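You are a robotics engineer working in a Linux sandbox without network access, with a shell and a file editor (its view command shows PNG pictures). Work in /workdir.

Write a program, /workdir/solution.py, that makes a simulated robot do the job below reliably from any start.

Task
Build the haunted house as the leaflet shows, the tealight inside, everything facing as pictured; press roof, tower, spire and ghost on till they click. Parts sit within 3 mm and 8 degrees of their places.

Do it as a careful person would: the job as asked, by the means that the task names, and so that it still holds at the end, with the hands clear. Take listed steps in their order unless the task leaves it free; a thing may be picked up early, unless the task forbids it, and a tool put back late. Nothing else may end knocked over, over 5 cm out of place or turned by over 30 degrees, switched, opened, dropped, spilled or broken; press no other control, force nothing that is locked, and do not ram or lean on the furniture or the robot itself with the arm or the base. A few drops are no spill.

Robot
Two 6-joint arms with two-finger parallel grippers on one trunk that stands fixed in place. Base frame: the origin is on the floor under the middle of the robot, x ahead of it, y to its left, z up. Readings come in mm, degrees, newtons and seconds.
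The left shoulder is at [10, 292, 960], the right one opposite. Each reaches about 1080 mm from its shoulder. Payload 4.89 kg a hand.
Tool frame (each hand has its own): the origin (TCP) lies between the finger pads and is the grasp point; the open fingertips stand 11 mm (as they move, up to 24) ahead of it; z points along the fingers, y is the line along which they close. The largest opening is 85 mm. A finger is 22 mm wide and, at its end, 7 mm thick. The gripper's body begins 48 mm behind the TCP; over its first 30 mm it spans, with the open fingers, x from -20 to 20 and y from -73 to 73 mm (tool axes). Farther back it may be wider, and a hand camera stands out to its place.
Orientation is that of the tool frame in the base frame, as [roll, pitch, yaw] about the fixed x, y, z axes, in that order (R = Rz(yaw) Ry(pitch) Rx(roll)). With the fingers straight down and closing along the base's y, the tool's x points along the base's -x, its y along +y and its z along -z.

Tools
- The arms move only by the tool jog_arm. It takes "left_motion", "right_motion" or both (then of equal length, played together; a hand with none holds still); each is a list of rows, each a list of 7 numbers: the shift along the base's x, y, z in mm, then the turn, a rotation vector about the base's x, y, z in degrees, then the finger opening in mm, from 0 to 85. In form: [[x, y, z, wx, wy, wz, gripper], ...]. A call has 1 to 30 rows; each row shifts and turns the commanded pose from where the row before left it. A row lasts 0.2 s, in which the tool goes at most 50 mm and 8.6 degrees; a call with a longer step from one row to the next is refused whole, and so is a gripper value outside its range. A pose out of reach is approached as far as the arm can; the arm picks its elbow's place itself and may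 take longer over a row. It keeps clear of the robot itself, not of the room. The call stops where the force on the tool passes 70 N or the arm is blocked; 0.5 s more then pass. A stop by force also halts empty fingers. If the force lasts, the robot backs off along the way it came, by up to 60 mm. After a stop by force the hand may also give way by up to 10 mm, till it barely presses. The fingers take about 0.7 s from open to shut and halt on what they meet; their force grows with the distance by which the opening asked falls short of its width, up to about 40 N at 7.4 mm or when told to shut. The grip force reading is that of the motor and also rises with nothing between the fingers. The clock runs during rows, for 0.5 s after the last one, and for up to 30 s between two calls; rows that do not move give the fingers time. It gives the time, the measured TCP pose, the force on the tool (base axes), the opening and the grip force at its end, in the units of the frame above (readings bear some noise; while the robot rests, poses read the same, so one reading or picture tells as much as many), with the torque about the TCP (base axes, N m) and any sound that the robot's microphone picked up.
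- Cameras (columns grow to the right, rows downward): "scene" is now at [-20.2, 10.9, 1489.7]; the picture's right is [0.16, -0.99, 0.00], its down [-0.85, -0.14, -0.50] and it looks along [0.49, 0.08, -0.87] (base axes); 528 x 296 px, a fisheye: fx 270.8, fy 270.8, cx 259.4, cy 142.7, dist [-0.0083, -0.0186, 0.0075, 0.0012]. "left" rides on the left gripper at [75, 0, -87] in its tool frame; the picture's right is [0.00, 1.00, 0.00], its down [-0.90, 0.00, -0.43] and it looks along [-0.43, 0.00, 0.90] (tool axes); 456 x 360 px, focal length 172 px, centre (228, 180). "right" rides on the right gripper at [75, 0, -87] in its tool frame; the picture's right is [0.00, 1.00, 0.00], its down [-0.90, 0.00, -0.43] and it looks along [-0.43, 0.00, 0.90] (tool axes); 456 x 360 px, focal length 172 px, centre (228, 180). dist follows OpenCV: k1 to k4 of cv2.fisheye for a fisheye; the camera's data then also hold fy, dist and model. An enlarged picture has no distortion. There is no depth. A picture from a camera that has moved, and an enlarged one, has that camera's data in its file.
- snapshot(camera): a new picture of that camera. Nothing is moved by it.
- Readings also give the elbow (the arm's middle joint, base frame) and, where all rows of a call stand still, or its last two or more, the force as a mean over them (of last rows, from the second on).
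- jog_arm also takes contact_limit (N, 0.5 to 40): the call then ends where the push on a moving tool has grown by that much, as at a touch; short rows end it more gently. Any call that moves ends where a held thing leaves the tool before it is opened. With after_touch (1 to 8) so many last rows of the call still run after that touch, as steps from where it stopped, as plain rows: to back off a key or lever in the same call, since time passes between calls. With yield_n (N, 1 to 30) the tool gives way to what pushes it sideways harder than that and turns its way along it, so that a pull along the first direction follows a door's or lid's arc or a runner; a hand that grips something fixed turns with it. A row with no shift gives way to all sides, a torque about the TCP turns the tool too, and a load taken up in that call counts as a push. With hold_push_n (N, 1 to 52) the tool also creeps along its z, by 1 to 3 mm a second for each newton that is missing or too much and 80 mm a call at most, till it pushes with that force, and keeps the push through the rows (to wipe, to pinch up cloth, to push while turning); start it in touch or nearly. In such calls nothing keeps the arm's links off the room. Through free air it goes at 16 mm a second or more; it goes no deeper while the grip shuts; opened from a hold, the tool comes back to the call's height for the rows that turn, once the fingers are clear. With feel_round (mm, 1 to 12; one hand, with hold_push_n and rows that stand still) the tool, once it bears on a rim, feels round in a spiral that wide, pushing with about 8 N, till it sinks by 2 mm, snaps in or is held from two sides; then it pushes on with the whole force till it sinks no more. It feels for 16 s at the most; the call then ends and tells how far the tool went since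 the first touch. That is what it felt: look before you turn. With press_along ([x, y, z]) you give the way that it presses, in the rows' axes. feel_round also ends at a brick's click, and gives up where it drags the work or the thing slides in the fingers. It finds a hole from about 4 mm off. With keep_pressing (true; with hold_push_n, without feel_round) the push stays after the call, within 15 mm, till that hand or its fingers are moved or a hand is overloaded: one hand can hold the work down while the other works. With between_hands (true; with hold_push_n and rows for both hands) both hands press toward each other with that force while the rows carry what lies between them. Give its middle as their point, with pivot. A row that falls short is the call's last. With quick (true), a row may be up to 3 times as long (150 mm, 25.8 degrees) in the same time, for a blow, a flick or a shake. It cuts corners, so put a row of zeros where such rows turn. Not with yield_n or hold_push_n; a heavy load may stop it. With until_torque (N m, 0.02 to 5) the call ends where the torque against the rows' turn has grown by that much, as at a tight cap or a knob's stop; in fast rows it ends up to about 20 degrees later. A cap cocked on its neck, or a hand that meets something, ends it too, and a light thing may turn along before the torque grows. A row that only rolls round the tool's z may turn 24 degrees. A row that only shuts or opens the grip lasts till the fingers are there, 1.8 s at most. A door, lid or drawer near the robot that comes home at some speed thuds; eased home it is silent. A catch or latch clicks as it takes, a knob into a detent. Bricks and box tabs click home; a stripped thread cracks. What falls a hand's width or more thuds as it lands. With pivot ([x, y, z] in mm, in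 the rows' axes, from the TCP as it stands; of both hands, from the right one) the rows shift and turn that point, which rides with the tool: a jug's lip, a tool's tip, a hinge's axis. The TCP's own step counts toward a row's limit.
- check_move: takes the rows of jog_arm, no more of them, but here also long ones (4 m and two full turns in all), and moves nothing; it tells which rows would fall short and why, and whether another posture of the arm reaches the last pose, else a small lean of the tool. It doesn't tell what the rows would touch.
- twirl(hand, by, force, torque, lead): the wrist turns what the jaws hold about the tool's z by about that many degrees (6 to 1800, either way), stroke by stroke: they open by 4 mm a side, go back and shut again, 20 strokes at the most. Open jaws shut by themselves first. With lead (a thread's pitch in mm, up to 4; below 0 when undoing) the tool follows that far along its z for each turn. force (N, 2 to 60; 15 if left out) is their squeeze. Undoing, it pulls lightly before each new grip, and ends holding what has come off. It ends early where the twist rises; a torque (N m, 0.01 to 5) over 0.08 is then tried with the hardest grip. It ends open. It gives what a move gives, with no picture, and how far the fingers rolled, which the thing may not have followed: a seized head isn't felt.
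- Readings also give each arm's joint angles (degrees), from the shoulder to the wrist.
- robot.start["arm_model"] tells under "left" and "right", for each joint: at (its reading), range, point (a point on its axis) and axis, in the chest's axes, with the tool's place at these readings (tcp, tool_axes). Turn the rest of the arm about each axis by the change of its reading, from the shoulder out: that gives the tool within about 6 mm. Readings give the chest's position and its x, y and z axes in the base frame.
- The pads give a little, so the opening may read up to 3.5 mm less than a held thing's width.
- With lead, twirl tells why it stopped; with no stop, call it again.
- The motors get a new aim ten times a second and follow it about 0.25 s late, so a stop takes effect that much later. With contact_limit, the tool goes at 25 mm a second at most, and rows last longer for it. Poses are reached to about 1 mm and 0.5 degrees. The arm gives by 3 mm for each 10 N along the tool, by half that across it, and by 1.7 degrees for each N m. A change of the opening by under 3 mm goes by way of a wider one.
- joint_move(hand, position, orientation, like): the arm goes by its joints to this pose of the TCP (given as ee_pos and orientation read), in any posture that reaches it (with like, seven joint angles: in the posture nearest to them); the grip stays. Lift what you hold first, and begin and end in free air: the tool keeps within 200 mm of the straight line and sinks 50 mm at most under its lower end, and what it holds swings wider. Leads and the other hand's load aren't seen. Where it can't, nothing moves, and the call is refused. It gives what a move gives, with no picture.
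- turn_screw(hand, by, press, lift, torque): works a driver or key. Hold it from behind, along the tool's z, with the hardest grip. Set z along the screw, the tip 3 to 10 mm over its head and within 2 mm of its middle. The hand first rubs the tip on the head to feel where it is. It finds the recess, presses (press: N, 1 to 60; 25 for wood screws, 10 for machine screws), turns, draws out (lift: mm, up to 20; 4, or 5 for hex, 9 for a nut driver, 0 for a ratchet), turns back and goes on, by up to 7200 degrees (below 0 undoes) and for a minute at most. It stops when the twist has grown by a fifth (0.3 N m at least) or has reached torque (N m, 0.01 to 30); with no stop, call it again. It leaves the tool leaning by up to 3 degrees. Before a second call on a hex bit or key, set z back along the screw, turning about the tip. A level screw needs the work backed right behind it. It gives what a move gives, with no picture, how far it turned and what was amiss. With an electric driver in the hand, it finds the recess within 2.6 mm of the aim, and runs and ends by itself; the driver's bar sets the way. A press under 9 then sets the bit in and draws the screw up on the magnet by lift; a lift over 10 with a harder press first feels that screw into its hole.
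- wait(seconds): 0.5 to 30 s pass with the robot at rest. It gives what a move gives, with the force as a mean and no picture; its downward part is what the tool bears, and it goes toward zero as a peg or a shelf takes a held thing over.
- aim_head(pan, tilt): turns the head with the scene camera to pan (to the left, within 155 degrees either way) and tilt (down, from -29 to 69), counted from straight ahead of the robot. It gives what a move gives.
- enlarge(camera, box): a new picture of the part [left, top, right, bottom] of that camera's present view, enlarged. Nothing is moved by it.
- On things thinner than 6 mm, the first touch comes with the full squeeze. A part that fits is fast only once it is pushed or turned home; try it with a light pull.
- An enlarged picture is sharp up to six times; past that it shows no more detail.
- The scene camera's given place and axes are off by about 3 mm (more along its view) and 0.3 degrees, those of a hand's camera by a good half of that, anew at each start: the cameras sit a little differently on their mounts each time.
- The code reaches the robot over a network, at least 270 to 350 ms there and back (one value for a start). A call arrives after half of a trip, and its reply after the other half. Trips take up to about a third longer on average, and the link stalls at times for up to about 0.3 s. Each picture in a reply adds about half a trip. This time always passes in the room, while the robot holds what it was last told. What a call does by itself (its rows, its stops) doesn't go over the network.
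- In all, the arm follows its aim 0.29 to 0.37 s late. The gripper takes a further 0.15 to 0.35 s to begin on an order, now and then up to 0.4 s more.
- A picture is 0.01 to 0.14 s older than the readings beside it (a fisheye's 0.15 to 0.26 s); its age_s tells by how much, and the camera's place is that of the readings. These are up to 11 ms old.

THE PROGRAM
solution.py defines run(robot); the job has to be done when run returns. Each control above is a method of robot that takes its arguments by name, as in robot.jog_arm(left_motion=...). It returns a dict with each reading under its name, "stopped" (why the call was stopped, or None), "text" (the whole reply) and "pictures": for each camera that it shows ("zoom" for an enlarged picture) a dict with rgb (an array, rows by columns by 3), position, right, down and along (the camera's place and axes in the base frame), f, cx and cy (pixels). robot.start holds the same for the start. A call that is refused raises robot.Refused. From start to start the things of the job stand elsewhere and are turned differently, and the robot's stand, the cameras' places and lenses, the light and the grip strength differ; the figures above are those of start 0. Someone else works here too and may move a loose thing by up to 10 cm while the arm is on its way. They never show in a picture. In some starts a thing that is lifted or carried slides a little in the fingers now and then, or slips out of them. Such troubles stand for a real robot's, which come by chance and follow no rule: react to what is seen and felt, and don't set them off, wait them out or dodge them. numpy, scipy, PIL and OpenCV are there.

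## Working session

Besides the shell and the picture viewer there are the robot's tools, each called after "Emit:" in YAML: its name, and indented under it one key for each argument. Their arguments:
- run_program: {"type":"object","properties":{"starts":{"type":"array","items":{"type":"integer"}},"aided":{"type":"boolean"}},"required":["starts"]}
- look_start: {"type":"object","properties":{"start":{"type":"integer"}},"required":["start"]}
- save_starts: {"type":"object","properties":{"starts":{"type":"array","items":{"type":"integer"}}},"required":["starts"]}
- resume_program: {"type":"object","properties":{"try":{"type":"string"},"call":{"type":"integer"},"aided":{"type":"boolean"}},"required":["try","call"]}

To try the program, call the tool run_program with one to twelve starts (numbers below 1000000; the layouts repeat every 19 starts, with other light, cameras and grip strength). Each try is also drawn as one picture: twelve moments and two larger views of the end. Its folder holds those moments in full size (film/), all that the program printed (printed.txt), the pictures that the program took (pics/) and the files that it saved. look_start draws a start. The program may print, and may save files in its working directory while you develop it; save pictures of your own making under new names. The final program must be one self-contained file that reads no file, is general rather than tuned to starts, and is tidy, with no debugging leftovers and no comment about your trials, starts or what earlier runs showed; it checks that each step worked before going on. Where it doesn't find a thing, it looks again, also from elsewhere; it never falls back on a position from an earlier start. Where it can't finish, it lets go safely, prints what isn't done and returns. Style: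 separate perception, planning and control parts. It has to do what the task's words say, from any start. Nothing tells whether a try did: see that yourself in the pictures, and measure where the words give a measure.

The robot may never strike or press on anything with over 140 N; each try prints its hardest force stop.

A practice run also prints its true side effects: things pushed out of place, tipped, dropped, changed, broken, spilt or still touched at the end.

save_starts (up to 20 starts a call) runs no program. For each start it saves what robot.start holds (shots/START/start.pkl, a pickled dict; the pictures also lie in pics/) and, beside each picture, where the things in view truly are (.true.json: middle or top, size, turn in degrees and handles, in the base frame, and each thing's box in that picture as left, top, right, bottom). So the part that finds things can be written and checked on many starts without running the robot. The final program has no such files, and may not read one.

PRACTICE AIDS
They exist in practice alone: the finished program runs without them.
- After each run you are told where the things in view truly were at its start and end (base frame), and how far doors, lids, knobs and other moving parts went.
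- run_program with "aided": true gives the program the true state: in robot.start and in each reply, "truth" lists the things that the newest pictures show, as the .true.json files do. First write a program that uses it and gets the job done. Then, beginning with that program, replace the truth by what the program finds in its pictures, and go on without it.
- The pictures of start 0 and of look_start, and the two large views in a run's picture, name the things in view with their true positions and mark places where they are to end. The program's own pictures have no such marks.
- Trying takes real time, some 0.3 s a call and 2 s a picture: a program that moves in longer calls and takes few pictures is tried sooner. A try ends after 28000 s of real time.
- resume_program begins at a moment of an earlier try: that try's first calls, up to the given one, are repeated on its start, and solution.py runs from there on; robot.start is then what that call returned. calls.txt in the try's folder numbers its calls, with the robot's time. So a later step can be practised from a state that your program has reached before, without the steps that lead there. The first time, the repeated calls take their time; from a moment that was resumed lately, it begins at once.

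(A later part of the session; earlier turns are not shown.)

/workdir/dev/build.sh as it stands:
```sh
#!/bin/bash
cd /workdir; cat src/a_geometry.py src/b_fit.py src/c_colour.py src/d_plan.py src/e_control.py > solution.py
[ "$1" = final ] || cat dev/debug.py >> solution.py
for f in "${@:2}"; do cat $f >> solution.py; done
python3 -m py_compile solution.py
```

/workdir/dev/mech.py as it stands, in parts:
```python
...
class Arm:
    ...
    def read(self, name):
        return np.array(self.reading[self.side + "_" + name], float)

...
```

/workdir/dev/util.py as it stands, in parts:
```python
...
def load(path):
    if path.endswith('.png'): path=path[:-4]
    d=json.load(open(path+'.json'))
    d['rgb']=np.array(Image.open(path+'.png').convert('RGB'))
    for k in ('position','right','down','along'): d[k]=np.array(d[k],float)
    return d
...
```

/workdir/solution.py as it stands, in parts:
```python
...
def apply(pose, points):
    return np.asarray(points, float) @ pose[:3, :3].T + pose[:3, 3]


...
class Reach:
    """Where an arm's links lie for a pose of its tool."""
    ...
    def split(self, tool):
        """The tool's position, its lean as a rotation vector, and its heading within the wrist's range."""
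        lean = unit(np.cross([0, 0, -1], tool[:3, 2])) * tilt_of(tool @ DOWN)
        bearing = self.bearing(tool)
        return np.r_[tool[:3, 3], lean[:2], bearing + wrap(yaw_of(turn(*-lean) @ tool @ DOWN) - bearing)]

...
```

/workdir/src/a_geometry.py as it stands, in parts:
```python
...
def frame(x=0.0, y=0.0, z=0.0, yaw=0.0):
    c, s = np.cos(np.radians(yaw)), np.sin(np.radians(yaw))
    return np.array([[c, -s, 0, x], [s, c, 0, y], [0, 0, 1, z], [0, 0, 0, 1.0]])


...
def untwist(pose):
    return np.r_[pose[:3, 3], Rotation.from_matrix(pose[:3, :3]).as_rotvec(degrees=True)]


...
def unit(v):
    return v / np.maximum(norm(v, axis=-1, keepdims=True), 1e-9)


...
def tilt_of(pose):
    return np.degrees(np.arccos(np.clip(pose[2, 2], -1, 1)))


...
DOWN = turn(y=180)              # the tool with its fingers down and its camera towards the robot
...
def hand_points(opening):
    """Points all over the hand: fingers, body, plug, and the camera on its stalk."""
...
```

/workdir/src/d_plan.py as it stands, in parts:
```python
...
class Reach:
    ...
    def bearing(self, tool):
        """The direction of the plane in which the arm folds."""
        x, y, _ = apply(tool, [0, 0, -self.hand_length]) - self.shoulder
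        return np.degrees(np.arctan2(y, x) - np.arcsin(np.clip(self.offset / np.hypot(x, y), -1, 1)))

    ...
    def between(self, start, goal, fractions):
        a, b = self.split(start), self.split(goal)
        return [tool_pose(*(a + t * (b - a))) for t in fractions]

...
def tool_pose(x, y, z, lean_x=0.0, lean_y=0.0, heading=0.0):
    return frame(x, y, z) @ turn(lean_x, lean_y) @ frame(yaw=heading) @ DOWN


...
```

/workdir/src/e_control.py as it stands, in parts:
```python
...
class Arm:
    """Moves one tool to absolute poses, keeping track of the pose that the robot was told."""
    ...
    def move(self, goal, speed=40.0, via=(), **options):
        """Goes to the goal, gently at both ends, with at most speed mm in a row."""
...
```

```bash
cd /workdir && cat src/c_colour.py
```

```text
# Log red/green and log blue/green of each hue under white light, and the log brightness of the grounds.
HUES = {"mat": (0.05, -0.26), "wood": (0.26, -0.39), "blue": (-0.32, 0.15), "neutral": (0.13, -0.10),
        "purple": (0.38, 0.40), "orange": (0.62, -0.72), "yellow": (0.25, -0.85)}
GROUNDS = {"mat": 0.0, "wood": -0.1, "blue": -0.44, "burnt": -0.2}
COLOURS = [None, "grey", "black", "white", "purple", "orange", "yellow", "wood"]


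def burnt_out(image):
    """The large areas that are too bright for the camera."""
    bright = (image[..., :2].max(-1) > 243) & (image[..., 1] > 215)
    _, labels, sizes, _ = cv2.connectedComponentsWithStats(bright.astype(np.uint8))
    large = (labels > 0) & (sizes[labels, cv2.CC_STAT_AREA] > 0.06 * image.any(-1).sum())
    return cv2.dilate(large.astype(np.uint8), np.ones((3, 3))) > 0


def chroma_of(colours):
    return np.log((colours[..., [0, 2]] + 2) / (colours[..., 1:2] + 2))


def colour_cast(colours):
    """The shift of hues under which the well-exposed colours are most like the table's common ones."""
    colours = colours[(colours[:, 1] > 50) & (colours.max(1) < 235)]
    counts = np.histogram2d(*chroma_of(colours).T, bins=np.arange(-1.005, 1.01, 0.01))[0]
    density = np.sqrt(cv2.GaussianBlur(counts, (0, 0), 3))
    casts = np.array(list(itertools.product(range(-25, 26), repeat=2)))
    scores = sum(density[tuple((casts + np.round(100 + 100 * np.array(HUES[name])).astype(int)).T)]
                 for name in ("mat", "wood", "blue", "neutral"))
    return casts[scores.argmax()] / 100


def hues_of(image, cast):
    """A mask for each hue and for what is burnt out, and each pixel's log brightness against the ground around it."""
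    logs, burnt, chroma = np.log(image + 2), burnt_out(image), chroma_of(image) - np.float32(cast)
    table = np.array(list(HUES.values()), np.float32)

    def nearest(shift):
        return np.where(image.any(-1) & ~burnt, norm(chroma[..., None, :] - shift - table, axis=-1).argmin(-1), -1)

    numbers = nearest(0)
    if np.sum(numbers == 0) > 0.05 * np.sum(numbers >= 0):
        numbers = nearest(np.clip(np.median(chroma[numbers == 0], axis=0) - table[0], -0.06, 0.06))
    hues = {name: numbers == i for i, name in enumerate(HUES)} | {"burnt": burnt}
    light = logs[..., 1] - sum(offset * hues[name] for name, offset in GROUNDS.items())
    ground = (sum(hues[name] for name in GROUNDS) * (light > np.percentile(light, 90) - 1.0)).astype(np.float32)
    size = (image.shape[1] // 4 | 1,) * 2
    near = cv2.blur(ground, size)
    overall = (light * ground).sum() / ground.sum() if ground.any() else np.percentile(light, 80)
    return hues, logs[..., 1] - (cv2.blur((light * ground).astype(np.float32), size) + 0.02 * overall) / (near + 0.02)


class Bench:
    """The work table: a green mat on it, a blue one to its left, the room's wall to its right, the leaflet behind."""

    MAT = np.array([370.0, 460.0])
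    TO_FRONT, TO_WALL, TO_BLUE, TO_LEFT = 212.0, 348.0, 260.0, 400.0        # from the mat's middle
    CELL = 4.0

    def __init__(self, middle=(640.0, -280.0), height=740.0):
        self.height, self.clutter = height, []
        self.cast = np.zeros(2)     # how the light and the camera shift its hues
        self.place(middle)

    def place(self, middle):
        self.middle = np.array(middle)
        self.leaflet = frame(self.middle[0] + self.MAT[0] / 2 + 15, self.middle[1], self.height)

    def fixtures(self):
        """The wall and the leaflet, which leans back from its foot."""
        wall = box_shape((-1500, 1500), (-self.TO_WALL - 50, -self.TO_WALL), (-100, 1500))
        leaflet = Shape().solid(np.r_[corners((0, 300), (-350, 450), (0,)), corners((170, 300), (-350, 450), (270,))])
        return [Thing("wall", frame(*self.middle, self.height), wall), Thing("leaflet", self.leaflet, leaflet)]

    def on_mat(self, points):
        return np.all(np.abs(points[..., :2] - self.middle) < self.MAT / 2 - 3, axis=-1)

    def in_reach(self, points):
        """Which points lie in the part of the table where the kit's parts may be."""
        x, y = np.moveaxis(points[..., :2] - self.middle, -1, 0)
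        before_leaflet = (points - self.leaflet[:3, 3]) @ self.leaflet[:3, 0] < np.where(y > 270, -70, 0)
        return (x > -self.TO_FRONT) & (y > -self.TO_WALL - 60) & (y < self.TO_LEFT) & before_leaflet

    def plan(self, views, known=()):
        """A grid of points on the table, and their colours in the steepest views; black where none shows them."""
        steps = np.arange(-140, 141) * self.CELL
        grid = np.stack(np.meshgrid(self.middle[0] + steps, self.middle[1] + steps, self.height, indexing="ij"), -1)
        grid = grid[:, :, 0]
        image, steepest = np.zeros(grid.shape, np.float32), np.zeros(grid.shape[:2])
        for view in views:
            pixels = view.pixels(grid)
            column, row = np.moveaxis(pixels.round().astype(int).clip(0, np.array(view.rgb.shape[1::-1]) - 1), -1, 0)
            free = cv2.dilate(cover(view, view.occluders + list(known)), np.ones((9, 9))) == 0
            steep = unit(view.eye - grid)[..., 2] * view.shows(pixels) * free[row, column]
            image[steep > steepest] = view.image[row, column][steep > steepest]
            steepest = np.maximum(steep, steepest)
        return grid, image

    def find_mat(self, views):
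        """Sets the bench where the views show both mats with wood around them; tells whether they show enough."""
        grid, image = self.plan(views)
        self.cast = colour_cast(image[self.in_reach(grid)])
        hues = hues_of(image, self.cast)[0]
        x, y = np.moveaxis(grid[..., :2] - self.middle, -1, 0)
        table, green = (np.abs(x) < self.TO_FRONT) & (y > 60 - self.TO_WALL), self.on_mat(grid)
        blue = (np.abs(x) < self.MAT[0] / 2 - 3) & (y > self.TO_BLUE)
        pattern = {"blue": 2.0 * blue - table, "mat": 2.0 * green - table, "wood": table - 2.0 * (green | blue),
                   "burnt": 0.3 * table - 1.3 * blue}
        votes = [cv2.filter2D(hues[name].astype(float), -1, weights, borderType=cv2.BORDER_CONSTANT)
                 for name, weights in pattern.items()]
        total = sum(votes) * (votes[0] > 500)
        if total.max() * self.CELL ** 2 < 0.35 * self.MAT.prod():
            return False
        self.place(grid.reshape(-1, 3)[total.argmax(), :2])
        return True

    def find_leaflet(self, views):
        """Its foot is the line behind the mat where wood gives way to paper."""
        grid, image = self.plan(views)
        maps = hues_of(image, self.cast)[0]
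        votes = maps["neutral"].astype(float) - maps["wood"] - maps["mat"]
        near = np.abs(grid - self.leaflet[:3, 3]) < (150, 200, 1)
        points, votes = grid[near.all(-1)], votes[near.all(-1)]

        def contrast(foot):
            behind = (points - foot[:3, 3]) @ foot[:3, 0]
            return votes @ (np.sign(behind) * (np.abs(behind) < 16))

        feet = [self.leaflet @ frame(x, yaw=yaw) for x in range(-12, 120, 4) for yaw in range(-12, 13, 2)]
        foot = max(feet, key=contrast)
        if contrast(foot) > 150:
            self.leaflet = foot @ frame(-3)

    def find_clutter(self, views, known):
        """The other kit's things on the blue mat, each taken to be as high as it is long."""
        grid, image = self.plan(views, known)
        maps = hues_of(image, self.cast)[0]
        blue = cv2.morphologyEx((maps["blue"] & self.in_reach(grid)).astype(np.uint8), cv2.MORPH_OPEN, np.ones((2, 2)))
        self.clutter = []
        if blue.any():
            x, y, width, height = cv2.boundingRect(blue)
            other = np.zeros_like(blue)
            other[y + 2:y + height - 2, x + 2:x + width] = 1
            other &= np.any([mask for name, mask in maps.items() if name != "blue"], axis=0)
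            count, labels = cv2.connectedComponents(cv2.morphologyEx(other, cv2.MORPH_OPEN, np.ones((3, 3))))
            for points in (grid[labels == i] for i in range(1, count)):
                top = min(78.0, np.ptp(points, axis=0).max())
                self.clutter.append(Thing("clutter", np.eye(4), Shape().solid(np.r_[points, points + [0, 0, top]])))


def paint(canvas, view, shape, pose, shrink=1.0, corner=(0, 0)):
    for points, colour in shape.coloured(apply(inv(pose), view.eye)):
        pixels = (view.pixels(apply(pose, points)) + 0.5) * shrink - 0.5 - corner
        hull = cv2.convexHull((8 * pixels.clip(-1e4, 1e4)).astype(np.int32))
        cv2.fillConvexPoly(canvas, hull, 1 + COLOURS.index(colour), cv2.LINE_8, 3)


def cover(view, things, shrink=1.0):
    """The things as the view would show them: for each pixel 1 + the number of its colour, else 0."""
    canvas = np.zeros(np.round(np.array(view.rgb.shape[:2]) * shrink).astype(int), np.uint8)
    for thing in sorted(things, key=lambda thing: (thing.name not in ("base", "rack"), -norm(thing.middle - view.eye))):
        paint(canvas, view, thing.shape, thing.pose, shrink)
    return canvas


class Evidence:
    """How each pixel of a view speaks for (1) or against (-1) each colour, known things set aside."""

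    def __init__(self, view, bench, known=(), detail=1.2):
        self.view = view
        self.shrink = min(1.0, detail / view.scale(view.at_height(np.array(view.rgb.shape[1::-1]) / 2, bench.height)))
        hidden = cv2.dilate(cover(view, view.occluders[-1:] + bench.clutter, self.shrink), np.ones((5, 5))) > 0
        expected = cover(view, known, self.shrink)
        hues, light = hues_of(cv2.resize(view.image, hidden.shape[::-1], interpolation=cv2.INTER_AREA), bench.cast)
        self.pixels = (np.indices(hidden.shape)[::-1].transpose(1, 2, 0) + 0.5) / self.shrink - 0.5
        ground = view.at_height(self.pixels, bench.height)
        hidden |= ~bench.in_reach(ground)
        neutral, burnt, wood = hues["neutral"], hues["burnt"], hues["wood"] & bench.on_mat(ground)
        plate = expected == 1 + COLOURS.index("grey")
        palest_grey = max(-0.1, np.median(light[plate]) + 0.25) if plate.any() else -0.1
        in_glare = ~burnt & (cv2.blur(burnt.astype(np.float32), (19, 19)) > 0.55)       # all that a white part leaves
        masks = [np.ones_like(hidden), neutral & (light > -0.8) & (light < palest_grey),
                 neutral & (light < -0.6) | (light < -0.95) & ~hues["purple"] & ~hues["blue"] & ~hues["orange"],
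                 neutral & (light > -0.55) | in_glare & (expected == 0), hues["purple"], hues["orange"] | wood,
                 hues["yellow"] | hues["orange"] | wood, wood]
        explained = burnt.copy()
        for number, mask in enumerate(masks, 1):
            explained |= mask & (cv2.dilate((expected == number).astype(np.uint8), np.ones((5, 5))) > 0)
        against = np.where(explained & ~plate, -0.1, -1.0)
        weights = [np.where(mask & ~explained, 1.0, against) * ~hidden for mask in masks]
        self.weights = np.pad(np.array([0 * against] + weights, np.float32), ((0, 0), (1, 1), (1, 1)))

    def window(self, shape, pose, border=1):
        """The shape painted on a small canvas, and the rows and columns of the weights under it."""
        pixels = self.view.pixels(apply(pose, shape.vertices())).clip(-500, 1000) * self.shrink
        low, high = pixels.min(0).astype(int) - border - 1, pixels.max(0).astype(int) + border + 2
        canvas = np.zeros((high - low)[::-1], np.uint8)
        paint(canvas, self.view, shape, pose, self.shrink, low)
        columns, rows = (np.arange(a + 1, b + 1).clip(0, size - 1)
                         for a, b, size in zip(low, high, self.weights.shape[:0:-1]))
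        return canvas, rows[:, None], columns

    def score(self, shape, pose):
        return self.weights[self.window(shape, pose)].sum()

    def match(self, thing):
        """1 if the thing fills its outline and its colour ends there; 0 or less if it isn't there."""
        canvas, rows, columns = self.window(thing.shape, thing.pose, 8)
        inside = (canvas > 0).astype(np.uint8)
        rim = cv2.dilate(inside, np.ones((13, 13))) > cv2.dilate(inside, np.ones((3, 3)))
        beyond = self.weights[1 + COLOURS.index(thing.kind.colour), rows, columns][rim] > 0
        return (self.weights[canvas, rows, columns].sum() - beyond.sum()) / inside.sum()

    def spots(self, thing, height, count=3):
        """Points at that height where the view has a blot of the thing's colour and size, with its strength."""
        colour = np.maximum(self.weights[1 + COLOURS.index(thing.kind.colour), 1:-1, 1:-1], 0)
        middle = self.view.at_height(self.pixels[len(colour) // 2, colour.shape[1] // 2], height)
        radius = 0.6 * thing.radius * self.view.scale(middle) * self.shrink
        share, found = cv2.GaussianBlur(colour, (0, 0), 0.6 * radius) - cv2.GaussianBlur(colour, (0, 0), 2 * radius), []
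        while len(found) < count and share.max() > 0.03:
            row, column = np.unravel_index(share.argmax(), share.shape)
            found.append((share.max(), self.view.at_height(self.pixels[row, column], height)))
            cv2.circle(share, (int(column), int(row)), int(2 * radius), 0, -1)
        return found


def climb(evidences, thing, free, step):
    """Shifts and turns the thing in the free directions till its colours meet the pictures' best."""
    def score(pose):
        return sum(evidence.score(thing.shape, pose) for evidence in evidences)

    pose, best = thing.pose, score(thing.pose)
    while step > 0.4:
        before = best
        for axis, sign in itertools.product(free, (1, -1)):
            move = np.eye(6)[axis] * sign * (step if axis < 3 else np.degrees(1.3 * step / thing.radius))
            pivot = frame(*apply(pose, thing.centre))
            moved = pivot @ twist(move) @ inv(pivot) @ pose
            if (value := score(moved)) > best:
                pose, best = moved, value
        if best == before:
            step /= 2
    return best, thing.at(pose)


def best_of(evidences, guesses, free, step, tries):
    guesses = sorted(guesses, key=lambda thing: -sum(e.score(thing.shape, thing.pose) for e in evidences))
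    return max((climb(evidences, thing, free, step) for thing in guesses[:tries]), key=lambda found: found[0])[1]


def find_standing(evidences, thing, foot):
    """The thing, upright with its foot at that height, where it best meets a view; and how well."""
    found = [(-1.0, thing)]
    free = (0, 1, 5) if thing.kind.spin > 15 else (0, 1)
    yaws = np.arange(0, thing.kind.spin if thing.name != "ghost" else 1, 15)
    for evidence in evidences:
        spots = evidence.spots(thing, foot + 0.5 * thing.centre[2])
        for _, (x, y, _) in (spot for spot in spots if spot[0] > 0.4 * spots[0][0]):
            guesses = [thing.at(frame(x, y, foot, yaw) @ frame(*-thing.centre[:2])) for yaw in yaws]
            best = best_of([evidence], guesses, free, thing.radius / 6, 1 + len(yaws) // 5)
            found.append((evidence.match(best), best))
    return max(found, key=lambda pair: pair[0])


def find_lying(evidences, thing, foot):
    """The thing in any attitude, from close views that look at it from different sides."""
    spots = [(evidence.view.eye, spot[1]) for evidence in evidences for spot in evidence.spots(thing, foot, 1)]
    if len(spots) < 2:
        return -1.0, thing
    across = [np.eye(3) - np.outer(unit(spot - eye), unit(spot - eye)) for eye, spot in spots]
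    middle = np.linalg.solve(sum(across), sum(plane @ eye for plane, (eye, _) in zip(across, spots)))
    spins = np.arange(0, thing.kind.spin if thing.name != "ghost" else 1, 22.5)
    turns = [frame(yaw=yaw) @ turn(x=tilt) @ frame(yaw=spin) for tilt in np.arange(0, 181, 22.5) for spin in spins
             for yaw in np.linspace(0, 360, max(1, round(18 * np.sin(np.radians(tilt)))), endpoint=False)]
    guesses = [thing.at(frame(*middle) @ turned @ frame(*-thing.centre)) for turned in turns]
    best = best_of(evidences, guesses, range(6), thing.radius / 8, 12)
    rolls = (twist(np.r_[thing.centre, roll]) for roll in Rotation.create_group("O").as_rotvec(degrees=True))
    best = best_of(evidences, [best.at(best.pose @ roll @ frame(*-thing.centre)) for roll in rolls], range(6), 2, 6)
    return np.mean([evidence.match(best) for evidence in evidences]), best


def find_rack(evidences, height):
    """The rack and the walls that stand in it, or None. All views have to agree on its ends."""
    parts = [Thing("rack", np.eye(4), RACK)] + [Thing(name, pose) for name, pose in RACK_WALLS]
    whole = merged("window wall", parts, np.eye(4))
    whole.kind = whole.kind._replace(spin=360)
    whole = find_standing(evidences, whole, height + 3)[1]
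    guesses = [whole.at(whole.pose @ frame(0, RACK_PITCH * (shift + 3 * flip), 0, 180 * flip))
               for shift in range(-2, 3) for flip in (0, 1)]
    whole = best_of(evidences, guesses, (0, 1, 5), 4, 3)
    rack, *walls = (part.at(whole.pose @ part.pose) for part in parts)
    seen = np.median([max(evidence.match(wall) for evidence in evidences) for wall in walls]) > 0.1
    return [rack, *walls] if seen else None


def best_turn(thing, measure):
    """What measure gives for the thing. The ghost is tried in several turns: its hem's outline changes with them."""
    turns = np.array([0, -10, 10, -20, 20] if thing.name == "ghost" else [0])
    found = [measure(thing.pose @ frame(yaw=yaw)) for yaw in turns]
    return found[np.argmax([share for _, share in found] - 0.003 * np.abs(turns))]


def measure_resting(view, thing, off=8.0):
    """The pose of a thing that may have shifted and turned on its support, and the share of edges seen."""
    upright_round = thing.name in ROUND and tilt_of(thing.pose) < 5
    turned = min(26.0, np.degrees(off / norm((thing.vertices - thing.middle)[:, :2], axis=1).max()))
    ranges = (off, off, 0, 0, 0, 0 if upright_round else turned)
    spread = (3, 3, 0, 0, 0, 0 if upright_round and thing.name != "ghost" else 3)

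    def measure(pose):
        pose = sweep(view, thing.shape, pose, frame(*thing.middle), ranges, max(0.8, off / 8))
        return fit([view], thing.shape, pose, spread, frame(*apply(pose, thing.centre)))

    return best_turn(thing, measure)


def measure_held(view, thing, pads):
    """The pose of a thing that may have slid between the pads (given as a frame), and the share of edges seen.

    The simplest reading wins unless another is clearly better: no slide, then a fall, then any slide.
    """
    firm, fall = (0.3, 0.6, 0.3, 0.3, 0.4, 0.7), frame(z=-7) @ thing.pose
    fallen = sweep(view, thing.shape, fall, frame(*pads[:3, 3]), (0, 0, 9, 0, 0, 0), 0.5)
    slid = sweep(view, thing.shape, thing.pose, pads, (12, 0, 12, 0, 20, 0), 1.0)
    readings = [fit([view], thing.shape, pose, spread, pads) for pose, spread in
                ((thing.pose, firm), (fallen, (0.4, 0.6, 1, 0.3, 0.7, 0.7)), (slid, (2, 0.6, 2, 0.3, 3, 0.7)))]
    return readings[np.argmax([share - doubt for (_, share), doubt in zip(readings, (0, 0.05, 0.17))])]


def measure_anywhere(views, thing, resting):
    """Refines a rough pose from several views; a resting thing stays upright at its height."""
    def refine(start, spread):
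        return best_turn(start, lambda pose: fit(views, thing.shape, pose, spread, frame(*start.middle),
                                                 reaches=(2.5, 2, 1.5, 1, 0.7, 0.6)))

    slanted = thing.pose, 0.0
    if not resting:
        slanted = refine(thing, (3, 3, 3, 6, 6, 6))
        if tilt_of(slanted[0]) > 7:
            return slanted
        thing = thing.at(frame(*apply(slanted[0], thing.centre), yaw_of(slanted[0])) @ frame(*-thing.centre))
    upright = refine(thing.at(measure_resting(views[0], thing, 3)[0]), (3, 3, 0 if resting else 2, 0, 0, 5))
    return slanted if slanted[1] > upright[1] + 0.1 else upright


def is_there(view, thing):
    pose, share = fit([view], thing.shape, thing.pose, (1.5, 1.5, 1, 1, 1, 2), frame(*thing.middle))
    return share > 0.5 and thing.at(pose).sits(thing.pose)


def face_votes(evidence, ghost):
    """The ghost's hem looks alike in seven turns: for each, the dark area (mm2) where its face would be."""
    black = 1 + COLOURS.index("black")
    votes = []
    for k in range(7):
        canvas, rows, columns = evidence.window(ghost.shape, ghost.pose @ frame(yaw=k * 360 / 7))
        votes.append(np.sum((canvas == black) & (evidence.weights[black, rows, columns] > 0)))
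    return np.array(votes) / (evidence.view.scale(ghost.middle) * evidence.shrink) ** 2


class Scene:
    """What is known of the things on the table."""

    def __init__(self):
        self.bench = Bench()
        self.base = self.rack = None
        self.loose = []         # parts yet to be fitted whose places are known
        self.lost = []          # parts that have to be looked for
        self.seated = {}        # the fitted parts, by the number of their step

    def open_steps(self):
        return [step for step in range(len(LEAFLET)) if step not in self.seated]

    def house(self):
        return [self.base, *self.seated.values()] if self.base else []

    def place_house(self, pose):
        self.base.pose = pose
        for step, thing in self.seated.items():
            thing.pose = pose @ LEAFLET[step][1]

    def seat(self, thing, step):
        self.loose.remove(thing)
        self.seated[step] = thing
        self.place_house(self.base.pose)

    def things(self, without=None):
        return [thing for thing in self.house() + [self.rack] + self.loose if thing and thing is not without]

    def obstacles(self, without=None):
        return self.things(without) + self.bench.clutter + self.bench.fixtures()

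    def lose(self, thing):
        self.seated = {step: part for step, part in self.seated.items() if part is not thing}
        if thing in self.loose:
            self.loose.remove(thing)
        if thing not in self.lost:
            self.lost.append(thing)

    def settle(self, thing, pose):
        """Notes where a part lies."""
        thing.pose = pose
        if thing in self.lost:
            self.lost.remove(thing)
        if thing not in self.loose:
            self.loose.append(thing)

    def allows(self, thing):
        """Whether a part can be there: resting on something, and not within the table or another thing."""
        others, above = self.things(thing), thing.vertices[:, 2].min() - self.bench.height
        resting = min(above, room_around(apply(thing.pose, thing.shape.skin(6.0)), others)) < 6
        return resting and above > -3 and room_around(np.r_[thing.vertices, thing.middle[None]], others) > -4.5
```

```bash
cd /workdir && ls runs | tail -12; for r in runs/025_*; do [ -f $r/log.txt ] && python3 - $r <<'E'
import sys,re,numpy as np
L=[l for l in open(sys.argv[1]+'/log.txt') if 'resync' in l]
d=[];a=[]
for l in L:
    v=[float(x) for x in re.findall(r'-?\d+\.?\d*(?:e-?\d+)?',l)]
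    d.append(np.linalg.norm(v[1:4])); a.append(np.linalg.norm(v[4:7]))
print(sys.argv[1],len(L),np.percentile(d,[10,50,90,99,100]).round(1),np.percentile(a,[10,50,90,99,100]).round(1))
print(''.join(L[:14]))
E
done; grep -h "out of reach" runs/*/log.txt | grep jog | cut -c1-330 | sed 's/.*row/row/' | sort | uniq -c | sort -rn | head -20
```

```text
022_start15
022_start16
022_start17
022_start18
022_start20
023_start20
024_start20
024_start28
024_start32
025_start0
025_start14
025_start3
runs/025_start0 285 [2.1 2.6 3.7 5.2 6.1] [0.1 0.3 0.5 0.6 0.7]
    resync 10.6 [1.1, 2.0, -0.6] [-0.0, 0.0, 0.0]
    resync 15.8 [-0.1, -4.2, 1.4] [-0.0, 0.0, 0.0]
    resync 23.6 [-0.55, 3.15, -0.14] [0.07, -0.06, -0.09]
    resync 50.7 [-2.69, -0.61, -1.22] [0.2, 0.1, -0.1]
    resync 60.1 [1.8, -0.65, 1.48] [0.05, 0.09, 0.2]
    resync 92.1 [1.14, -0.5, -2.33] [0.08, 0.16, -0.29]
    resync 100.9 [1.54, 1.5, 0.49] [-0.1, -0.0, 0.3]
    resync 105.5 [0.42, -1.61, 2.39] [-0.1, 0.0, -0.2]
    resync 147.8 [0.03, -1.5, -1.51] [-0.1, -0.1, -0.23]
    resync 165.5 [-2.47, 0.24, 0.4] [0.35, 0.2, 0.2]
    resync 174.4 [2.45, 1.75, -1.04] [0.2, -0.1, -0.0]
    resync 214.2 [-2.63, 1.76, 0.51] [-0.39, -0.08, 0.42]
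    resync 301.6 [1.92, -0.56, 0.17] [0.06, 0.41, -0.17]
    resync 306.0 [-2.27, 0.92, 0.57] [-0.01, -0.41, -0.28]

runs/025_start14 16 [2.1 2.2 2.6 3.1 3.2] [0.2 0.2 0.4 0.5 0.5]
    resync 69.5 [1.6, 1.77, -0.56] [0.04, 0.17, -0.02]
    resync 100.5 [-0.1, -1.34, 1.65] [0.09, 0.05, -0.1]
    resync 351.5 [-0.08, 2.08, 0.84] [-0.32, 0.39, -0.08]
    resync 433.8 [-0.82, -1.88, 0.87] [0.1, -0.0, -0.21]
    resync 585.1 [0.62, 1.41, 1.47] [-0.2, 0.1, 0.11]
    resync 660.1 [-0.45, 2.84, -1.38] [-0.04, -0.21, 0.03]
    resync 792.5 [-1.61, 0.9, -1.28] [0.1, -0.2, 0.1]
    resync 894.0 [0.49, 0.0, -2.18] [0.2, -0.2, -0.0]
    resync 993.9 [-0.12, 2.24, 0.67] [0.1, -0.2, -0.01]
    resync 1277.2 [-2.09, 0.12, -0.25] [-0.16, -0.15, 0.14]
    resync 1550.8 [-1.4, -1.5, 0.68] [0.0, 0.2, -0.2]
    resync 1708.7 [-1.0, -0.7, -1.97] [0.11, -0.11, 0.08]
    resync 1780.7 [-1.1, 2.0, 0.18] [-0.2, 0.0, -0.2]
    resync 2010.7 [-1.1, -2.1, -0.62] [0.3, -0.2, 0.1]

runs/025_start3 55 [2.1 2.6 3.5 4.  4.2] [0.1 0.3 0.4 0.5 0.6]
    resync 12.3 [-0.1, 1.1, 1.9] [-0.0, 0.0, 0.0]
    resync 17.5 [-0.6, -0.8, -3.7] [-0.0, 0.0, 0.0]
    resync 51.9 [1.13, 1.55, 2.28] [-0.0, 0.0, 0.0]
    resync 74.1 [1.03, -1.25, -1.26] [0.04, 0.07, -0.01]
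    resync 146.8 [0.3, 2.2, 0.56] [0.0, 0.1, -0.2]
    resync 169.2 [-2.12, -0.55, -0.46] [-0.19, 0.12, 0.2]
    resync 189.2 [0.88, 1.55, -1.2] [0.09, -0.02, 0.04]
    resync 263.4 [-1.82, 0.13, 1.15] [0.1, 0.2, -0.11]
    resync 299.0 [0.6, -2.6, -1.1] [-0.03, 0.1, 0.1]
    resync 307.3 [0.8, 1.6, -1.44] [0.0, 0.1, -0.1]
    resync 311.8 [-3.37, -0.1, 0.73] [0.0, 0.2, -0.2]
    resync 317.0 [2.1, 0.3, -0.04] [0.1, -0.0, -0.1]
    resync 332.9 [1.39, -2.97, 1.34] [0.01, -0.22, 0.4]
    resync 355.2 [-1.61, 2.13, -0.9] [-0.1, 0.1, -0.23]

      5 row 6: the arm would meet the robot's body; short by 9.0 mm and 3.0 degrees)"]
      3 row 6: the arm would meet the robot's body; short by 8.0 mm and 3.0 degrees)"]
      2 row 6: the arm would meet the robot's body; short by 7.0 mm and 3.0 degrees)"]
      1 row 19: the arm would meet the robot's body; short by 4.0 mm and 3.0 degrees)"]
```

```bash
cd /workdir && grep -c "out of reach" runs/*/log.txt | grep -v ":0"; head -c 1500 runs/025_start3/calls.txt; ls runs/025_start3 | grep -v "^ov" | head
```

```text
runs/025_start3/log.txt:22
1 4.3 s jog_arm
2 8.7 s jog_arm
3 9.1 s enlarge
4 12.3 s jog_arm
5 13.7 s jog_arm
6 14.0 s enlarge
7 17.5 s jog_arm
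8 18.9 s jog_arm
9 19.3 s enlarge
10 22.4 s jog_arm
11 22.7 s enlarge
12 26.2 s jog_arm
13 26.5 s enlarge
14 51.9 s jog_arm
15 53.3 s jog_arm
16 53.6 s enlarge
17 61.1 s jog_arm
18 61.5 s enlarge
19 69.1 s jog_arm
20 74.1 s jog_arm
21 75.5 s jog_arm
22 75.9 s enlarge
23 83.5 s jog_arm
24 85.7 s jog_arm
25 86.0 s enlarge
26 93.6 s jog_arm
27 95.2 s jog_arm
28 95.6 s enlarge
29 106.3 s jog_arm
30 107.8 s jog_arm
31 108.1 s enlarge
32 111.4 s jog_arm
33 113.2 s jog_arm
34 117.0 s jog_arm
35 117.3 s enlarge
36 119.1 s jog_arm
37 120.5 s jog_arm
38 123.0 s jog_arm
39 124.4 s jog_arm
40 124.7 s enlarge
41 127.8 s jog_arm
42 130.4 s jog_arm
43 132.2 s jog_arm
44 134.2 s jog_arm
45 135.4 s jog_arm
46 138.4 s jog_arm
47 140.2 s jog_arm
48 142.9 s jog_arm
49 143.3 s enlarge
50 146.8 s jog_arm
51 148.2 s jog_arm
52 148.5 s enlarge
53 151.6 s jog_arm
54 152.0 s enlarge
55 155.5 s jog_arm
56 155.8 s enlarge
57 169.2 s jog_arm
58 170.6 s jog_arm
59 171.0 s enlarge
60 178.1 s jog_arm
61 178.5 s enlarge
62 186.0 s jog_arm
63 189.2 s jog_arm
64 190.7 s jog_arm
65 191.0 s enlarge
66 204.4 s jog_arm
67 204.8 s enlarge
68 209.1 s jog_arm
69 212.9 s jog_arm
70 213.2 s enlarge
71 215.0 s jog_arm
72 217.4 s jog_arm
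73 218.8 s jog_arm
74 219.2 s enlarge
75 221.2 s jog_arm
76 224.0 s jog_arm
77 227.8 s jog_arm
78 228.2 s enlarge
79 229.7 s enlarge
80 231.6 s jog_arm
81 237.0 s jog_arm
8calls.txt
film
film.png
log.txt
pics
printed.txt
solution.py
```

```bash
cd /workdir && cat > dev/probe.py <<'E'

def run(robot):
    import pickle
    Arm(robot, "left").move(tool_pose(450, 400, 1080))
    arm = Arm(robot, "right")
    arm.move(tool_pose(560, -240, 1030))
    rng = np.random.default_rng(1); out = []
    while len(out) < 700:
        a, l = rng.uniform(0, 2 * np.pi), rng.uniform(0, 66)
        near = len(out) % 4 > 0
        tool = tool_pose(rng.uniform(350, 520) if near else rng.uniform(450, 900), rng.uniform(-600, 150), rng.uniform(745, 1050) if rng.random() < .4 else rng.uniform(745, 850), l * np.cos(a), l * np.sin(a), rng.uniform(-180, 180))
        links = arm.reach.links(tool)
        if links is None or (links[0][:, 2] - links[1]).min() < 740: continue
        poses = [arm.aim] + arm.reach.between(arm.aim, tool, np.linspace(0, 1, 9)[1:])
        ok = all(arm.reach.links(p) is not None for p in poses)
        rows = [[*map(float, np.r_[b[:3, 3] - a[:3, 3], untwist(b @ inv(a))[3:]]), 85.0] for a, b in zip(poses, poses[1:])]
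        try: text = robot.check_move(right_motion=rows)["text"]
        except robot.Refused as e: text = "REFUSED " + str(e)
        out.append((tool, ok, text))
    pickle.dump(out, open("probe.pkl", "wb"))
    print(out[0][2][:600])
E
dev/build.sh final dev/probe.py
```

```text
(no output)
```

Emit:
run_program:
  starts: [0]
  aided: true

```text
start 0: the program ran to its end; ended at 275 s after 702 calls; force stops 0; side effects: none; picture: runs/026_start0/film.png
truly, at the start (base frame, mm): house base middle [837.0, -216.0, 780.0], turned -1.0 degrees; door wall middle [689.0, -88.0, 778.0], turned -90.0 degrees; window wall middle [734.0, -88.0, 778.0], turned -90.0 degrees; window wall middle [779.0, -88.0, 778.0], turned -90.0 degrees; window wall middle [824.0, -88.0, 778.0], turned -90.0 degrees; battery tealight middle [588.0, -78.0, 757.0], turned 43.0 degrees; house roof middle [654.0, -205.0, 768.0], turned 57.0 degrees; house tower middle [677.0, -343.0, 762.0], turned -53.0 degrees; tower spire middle [611.0, -398.0, 770.0], turned 178.0 degrees; yard ghost middle [547.0, -154.0, 761.0], turned -19.0 degrees; grinning pumpkin middle [636.0, 72.0, 755.0], turned -76.0 degrees; toy candle middle [738.0, 102.0, 770.0], turned -90.0 degrees; top hat middle [631.0, 157.0, 753.0], turned -90.0 degrees; picket fence middle [781.0, 64.0, 766.0], turned -90.0 degrees; picket fence middle [781.0, 140.0, 766.0], turned -90.0 degrees; grave cross middle [836.0, 64.0, 779.0], turned -90.0 degrees
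truly, at the end (base frame, mm): house base middle [837.0, -216.0, 780.0], turned -1.0 degrees; door wall middle [689.0, -88.0, 778.0], turned -90.0 degrees; window wall middle [734.0, -88.0, 778.0], turned -90.0 degrees; window wall middle [779.0, -88.0, 778.0], turned -90.0 degrees; window wall middle [824.0, -88.0, 778.0], turned -90.0 degrees; battery tealight middle [588.0, -78.0, 757.0], turned 43.0 degrees; house roof middle [654.0, -205.0, 768.0], turned 57.0 degrees; house tower middle [677.0, -343.0, 762.0], turned -53.0 degrees; tower spire middle [611.0, -398.0, 770.0], turned 178.0 degrees; yard ghost middle [547.0, -154.0, 761.0], turned -19.0 degrees; raven middle [610.0, 234.0, 757.0], turned -102.0 degrees; grinning pumpkin middle [636.0, 72.0, 755.0], turned -76.0 degrees; top hat middle [631.0, 157.0, 753.0], turned -90.0 degrees
every row is in reach
```

```bash
cd /workdir && cat > dev/t20.py <<'E'
import pickle,re,sys,collections
exec(open('/workdir/solution.py').read())
out=pickle.load(open('/workdir/runs/026_start0/probe.pkl','rb'))
start=pickle.load(open('/workdir/shots/0/start.pkl','rb'))
R=Reach(start,'right')
c=collections.Counter(); rows=[]
for tool,ok,text in out:
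    good='every row is in reach' in text
    c[(ok,good)]+=1
    L=R.links(tool)
    if L is None: c['none',good]+=1; continue
    m,r=L
    rows.append((good,ok,tool,text,m,r))
print(c)
for good,ok,tool,text,m,r in rows:
    if not good:
        print(ok,R.split(tool).round(),'wrist',apply(tool,[0,0,-R.hand_length]).round(),'end',m[5].round(),re.sub(r'\s+',' ',text)[:170])
E
python3 dev/t20.py
```

```text
Counter({(True, True): 687, (True, False): 12, (False, True): 1})
True [ 552. -478.  770.    8.  -62.   54.] wrist [ 338. -505.  881.] end [ 204. -551.  804.] right hand would fall short: row 8 (row 8: the arm would meet the robot's body; short by 23.0 mm and 6.0 degrees; no clear posture reaches the last pose from here; it doe
True [ 490. -261.  822.   29.  -56.    7.] wrist [ 299. -362.  932.] end [ 201. -462.  852.] right hand would fall short: row 8 (row 8: the arm would meet the robot's body; short by 15.0 mm and 4.0 degrees; no clear posture reaches the last pose from here; it doe
True [ 542. -497.  800.  -62.   -1.  -44.] wrist [ 537. -284.  914.] end [ 438. -412.  910.] right hand would fall short: row 8 (row 8: the arm would meet the robot's body; short by 31.0 mm and 7.0 degrees; no clear posture reaches the last pose from here; it doe
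True [ 494. -442.  849.  -22.  -57.   73.] wrist [ 296. -364.  964.] end [ 207. -467.  876.] right hand would fall short: row 8 (row 8: the arm would meet the robot's body; short by 3.0 mm and 1.0 degrees; no clear posture reaches the last pose from here; it does
True [ 415. -256.  748.  -40.  -49.  -22.] wrist [ 248. -120.  859.] end [ 250. -275.  813.] right hand would fall short: row 8 (row 8: the arm would meet the robot's body; short by 25.0 mm and 5.0 degrees; no clear posture reaches the last pose from here; it doe
True [ 861. -599.  763.  -65.    3.  129.] wrist [ 872. -381.  866.] end [ 759. -495.  852.] right hand would fall short: row 7, 8 (row 7: the arm would meet the robot's body; short by 8.0 mm and 2.0 degrees; no clear posture reaches the last pose from here; it d
True [412. -19. 771.  -1. -63.  17.] wrist [197. -15. 882.] end [ 259. -145.  807.] right hand would fall short: row 8 (row 8: the arm would meet the robot's body; short by 36.0 mm and 7.0 degrees; no clear posture reaches the last pose from here; it doe
True [ 471. -510.  756.  -36.  -44. -178.] wrist [ 314. -380.  887.] end [ 214. -476.  804.] right hand would fall short: row 8 (row 8: the arm would meet the robot's body; short by 20.0 mm and 9.0 degrees; no clear posture reaches the last pose from here; it doe
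True [ 655. -378.  811.  -62.  -14.  -73.] wrist [ 608. -166.  920.] end [ 537. -311.  918.] right hand would fall short: row 8 (row 8: the arm would meet the robot's body; short by 30.0 mm and 10.0 degrees; no clear posture reaches the last pose from here; it do
True [ 495. -394.  792.   -4.  -63.   97.] wrist [ 280. -379.  902.] end [ 181. -472.  814.] right hand would fall short: row 7, 8 (row 7: the arm would meet the robot's body; short by 4.0 mm and 1.0 degrees; another posture of the arm reaches the last pose)
True [ 812. -298.  810.  -55.  -14.  150.] wrist [ 761. -100.  941.] end [ 696. -248.  941.] right hand would fall short: row 8 (row 8: the arm would meet the robot's body; short by 9.0 mm and 5.0 degrees; no clear posture reaches the last pose from here; it does
True [461. 135. 826. -17. -63.  -7.] wrist [249. 193. 928.] end [317.  54. 882.] right hand would fall short: row 8 (row 8: the arm would meet the robot's body; short by 27.0 mm and 4.0 degrees; no clear posture reaches the last pose from here; it doe
```

```bash
cd /workdir && cat >> dev/t20.py <<'E'
F=[]
for good,ok,tool,text,m,r in rows:
    out_,side,up=frame(yaw=R.bearing(tool))[:3,:3].T
    along=tool[:3,2]; link=unit(np.cross(along,side))
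    end=m[5]; elbow=m[13]; fore=unit(end-elbow)
    j5=np.degrees(np.arccos(along@side))
    j4=np.degrees(np.arctan2(np.cross(fore,link)@side,fore@link))
    hp=apply(tool,hand_points(85))
    d=(np.linalg.norm(hp[:,None]-m[None,:14],axis=2)-r[:14]).min()
    d2=(np.linalg.norm(m[14:,None]-m[None,5:14],axis=2)).min()
    F.append((good,tilt_of(tool@DOWN),j5,j4,d,d2,m[:,0].min()))
F=np.array(F); np.set_printoptions(suppress=True,linewidth=200)
print(F[F[:,0]==0].round())
G=F[F[:,0]==1]
for k in range(1,7): print(k,np.percentile(G[:,k],[0,1,5,50,95,99,100]).round())
print(G[G[:,1]>58].round()[np.argsort(G[G[:,1]>58][:,3])])
E
python3 dev/t20.py | tail -n +14
```

```text
[[   0.   63.   46. -169.   60.  115.  186.]
 [   0.   63.   49. -177.   61.  116.  192.]
 [   0.   62.  152.  -76.   24.  119.  331.]
 [   0.   62.   91. -179.   69.  128.  198.]
 [   0.   63.  149. -135.   29.  115.  165.]
 [   0.   65.  154.  -48.   18.  117.  458.]
 [   0.   63.  136. -140.   42.  128.  146.]
 [   0.   57.  104.  178.   55.  125.  204.]
 [   0.   63.  153.  -62.   23.  117.  353.]
 [   0.   63.   70.  165.   65.  128.  170.]
 [   0.   57.  147.  -40.   33.  122.  405.]
 [   0.   65.  152.  -86.   25.  119.  193.]]
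1 [ 0.  1.  3. 32. 62. 65. 66.]
2 [ 25.  32.  47.  90. 134. 145. 151.]
3 [-167. -154. -111.  -41.   20.   36.   53.]
4 [-2. 18. 40. 65. 69. 69. 69.]
5 [116. 123. 128. 128. 128. 128. 128.]
6 [-130.  -94.   21.  215.  385.  430.  445.]
[[   1.   60.   92. -167.   69.  128.  197.]
 [   1.   63.   40. -157.   59.  117.  247.]
 [   1.   62.   87. -156.   68.  128.  264.]
 [   1.   63.   42. -154.   60.  118.  255.]
 [   1.   66.   50. -138.   61.  128.  256.]
 [   1.   62.  125. -125.   50.  128.  134.]
 [   1.   60.  136. -124.   41.  128.  195.]
 [   1.   65.   32. -116.   58.  128.  337.]
 [   1.   61.  136. -116.   10.  128.  245.]
 [   1.   62.  149. -104.   19.  121.  241.]
 [   1.   59.   31. -103.   58.  128.  235.]
 [   1.   66.  134.  -95.   43.  128.  303.]
 [   1.   60.  143.  -89.   27.  126.  430.]
 [   1.   59.   40.  -87.   59.  128.  388.]
 [   1.   62.  151.  -80.   22.  120.  313.]
 [   1.   63.   28.  -76.   58.  128.  109.]
 [   1.   63.  146.  -74.   35.  124.  429.]
 [   1.   65.   25.  -67.   57.  128.  376.]
 [   1.   62.  151.  -66.    5.  119.  345.]
 [   1.   63.   28.  -61.   57.  128.  284.]
 [   1.   66.   28.  -54.   58.  128.  152.]
 [   1.   61.   41.  -46.   59.  128.   66.]
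 [   1.   61.  146.  -36.   35.  123.  196.]
 [   1.   64.   32.  -29.   58.  128.  291.]
 [   1.   66.  151.  -25.   16.  119.  267.]
 [   1.   65.  135.  -17.   18.  128.  305.]
 [   1.   64.   27.  -16.   57.  128.  275.]
 [   1.   63.   39.  -12.   59.  128.  321.]
 [   1.   62.  136.  -10.   36.  128.  232.]
 [   1.   65.   38.   -8.   59.  128.  271.]
 [   1.   58.  132.   -5.   42.  128.  258.]
 [   1.   60.   91.    0.   69.  128.  278.]
 [   1.   59.  111.    1.   62.  128.  262.]
 [   1.   63.   78.    4.   66.  128.  288.]
 [   1.   59.   65.    5.   63.  128.  130.]
 [   1.   58.   58.    5.   62.  128.  322.]
 [   1.   61.   56.   13.   62.  128.  318.]
 [   1.   58.   92.   14.   69.  128.  345.]
 [   1.   59.  119.   14.   55.  128.  280.]
 [   1.   64.  145.   15.   35.  124.  438.]
 [   1.   64.   62.   15.   63.  128.  243.]
 [   1.   59.   62.   16.   63.  128.  322.]
 [   1.   58.  103.   17.   65.  128.  280.]
 [   1.   62.  114.   18.   59.  128.  305.]
 [   1.   65.   83.   19.   67.  128.  356.]
 [   1.   64.   91.   20.   69.  128.  277.]
 [   1.   60.   66.   20.   64.  128.  164.]
 [   1.   60.   54.   20.   61.  128.  318.]
 [   1.   60.   97.   20.   68.  128.  331.]
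 [   1.   65.  137.   21.   40.  128.  269.]
 [   1.   59.  109.   22.   63.  128.  227.]
 [   1.   62.   49.   25.   61.  128.  177.]
 [   1.   65.  128.   25.   48.  128.  413.]
 [   1.   64.   80.   27.   66.  128.  337.]
 [   1.   63.  132.   28.   45.  128.  269.]
 [   1.   63.   68.   33.   64.  128.   59.]
 [   1.   63.  129.   34.   25.  128.  236.]
 [   1.   62.   77.   35.   66.  128.  387.]
 [   1.   60.   74.   36.   65.  128.  354.]
 [   1.   61.  112.   38.   53.  128.  345.]
 [   1.   63.   43.   41.   59.  128.  378.]
 [   1.   65.   77.   49.   66.  128.  321.]
 [   1.   63.   86.   50.   68.  128.  356.]
 [   1.   60.  102.   53.   66.  128.  442.]]
```

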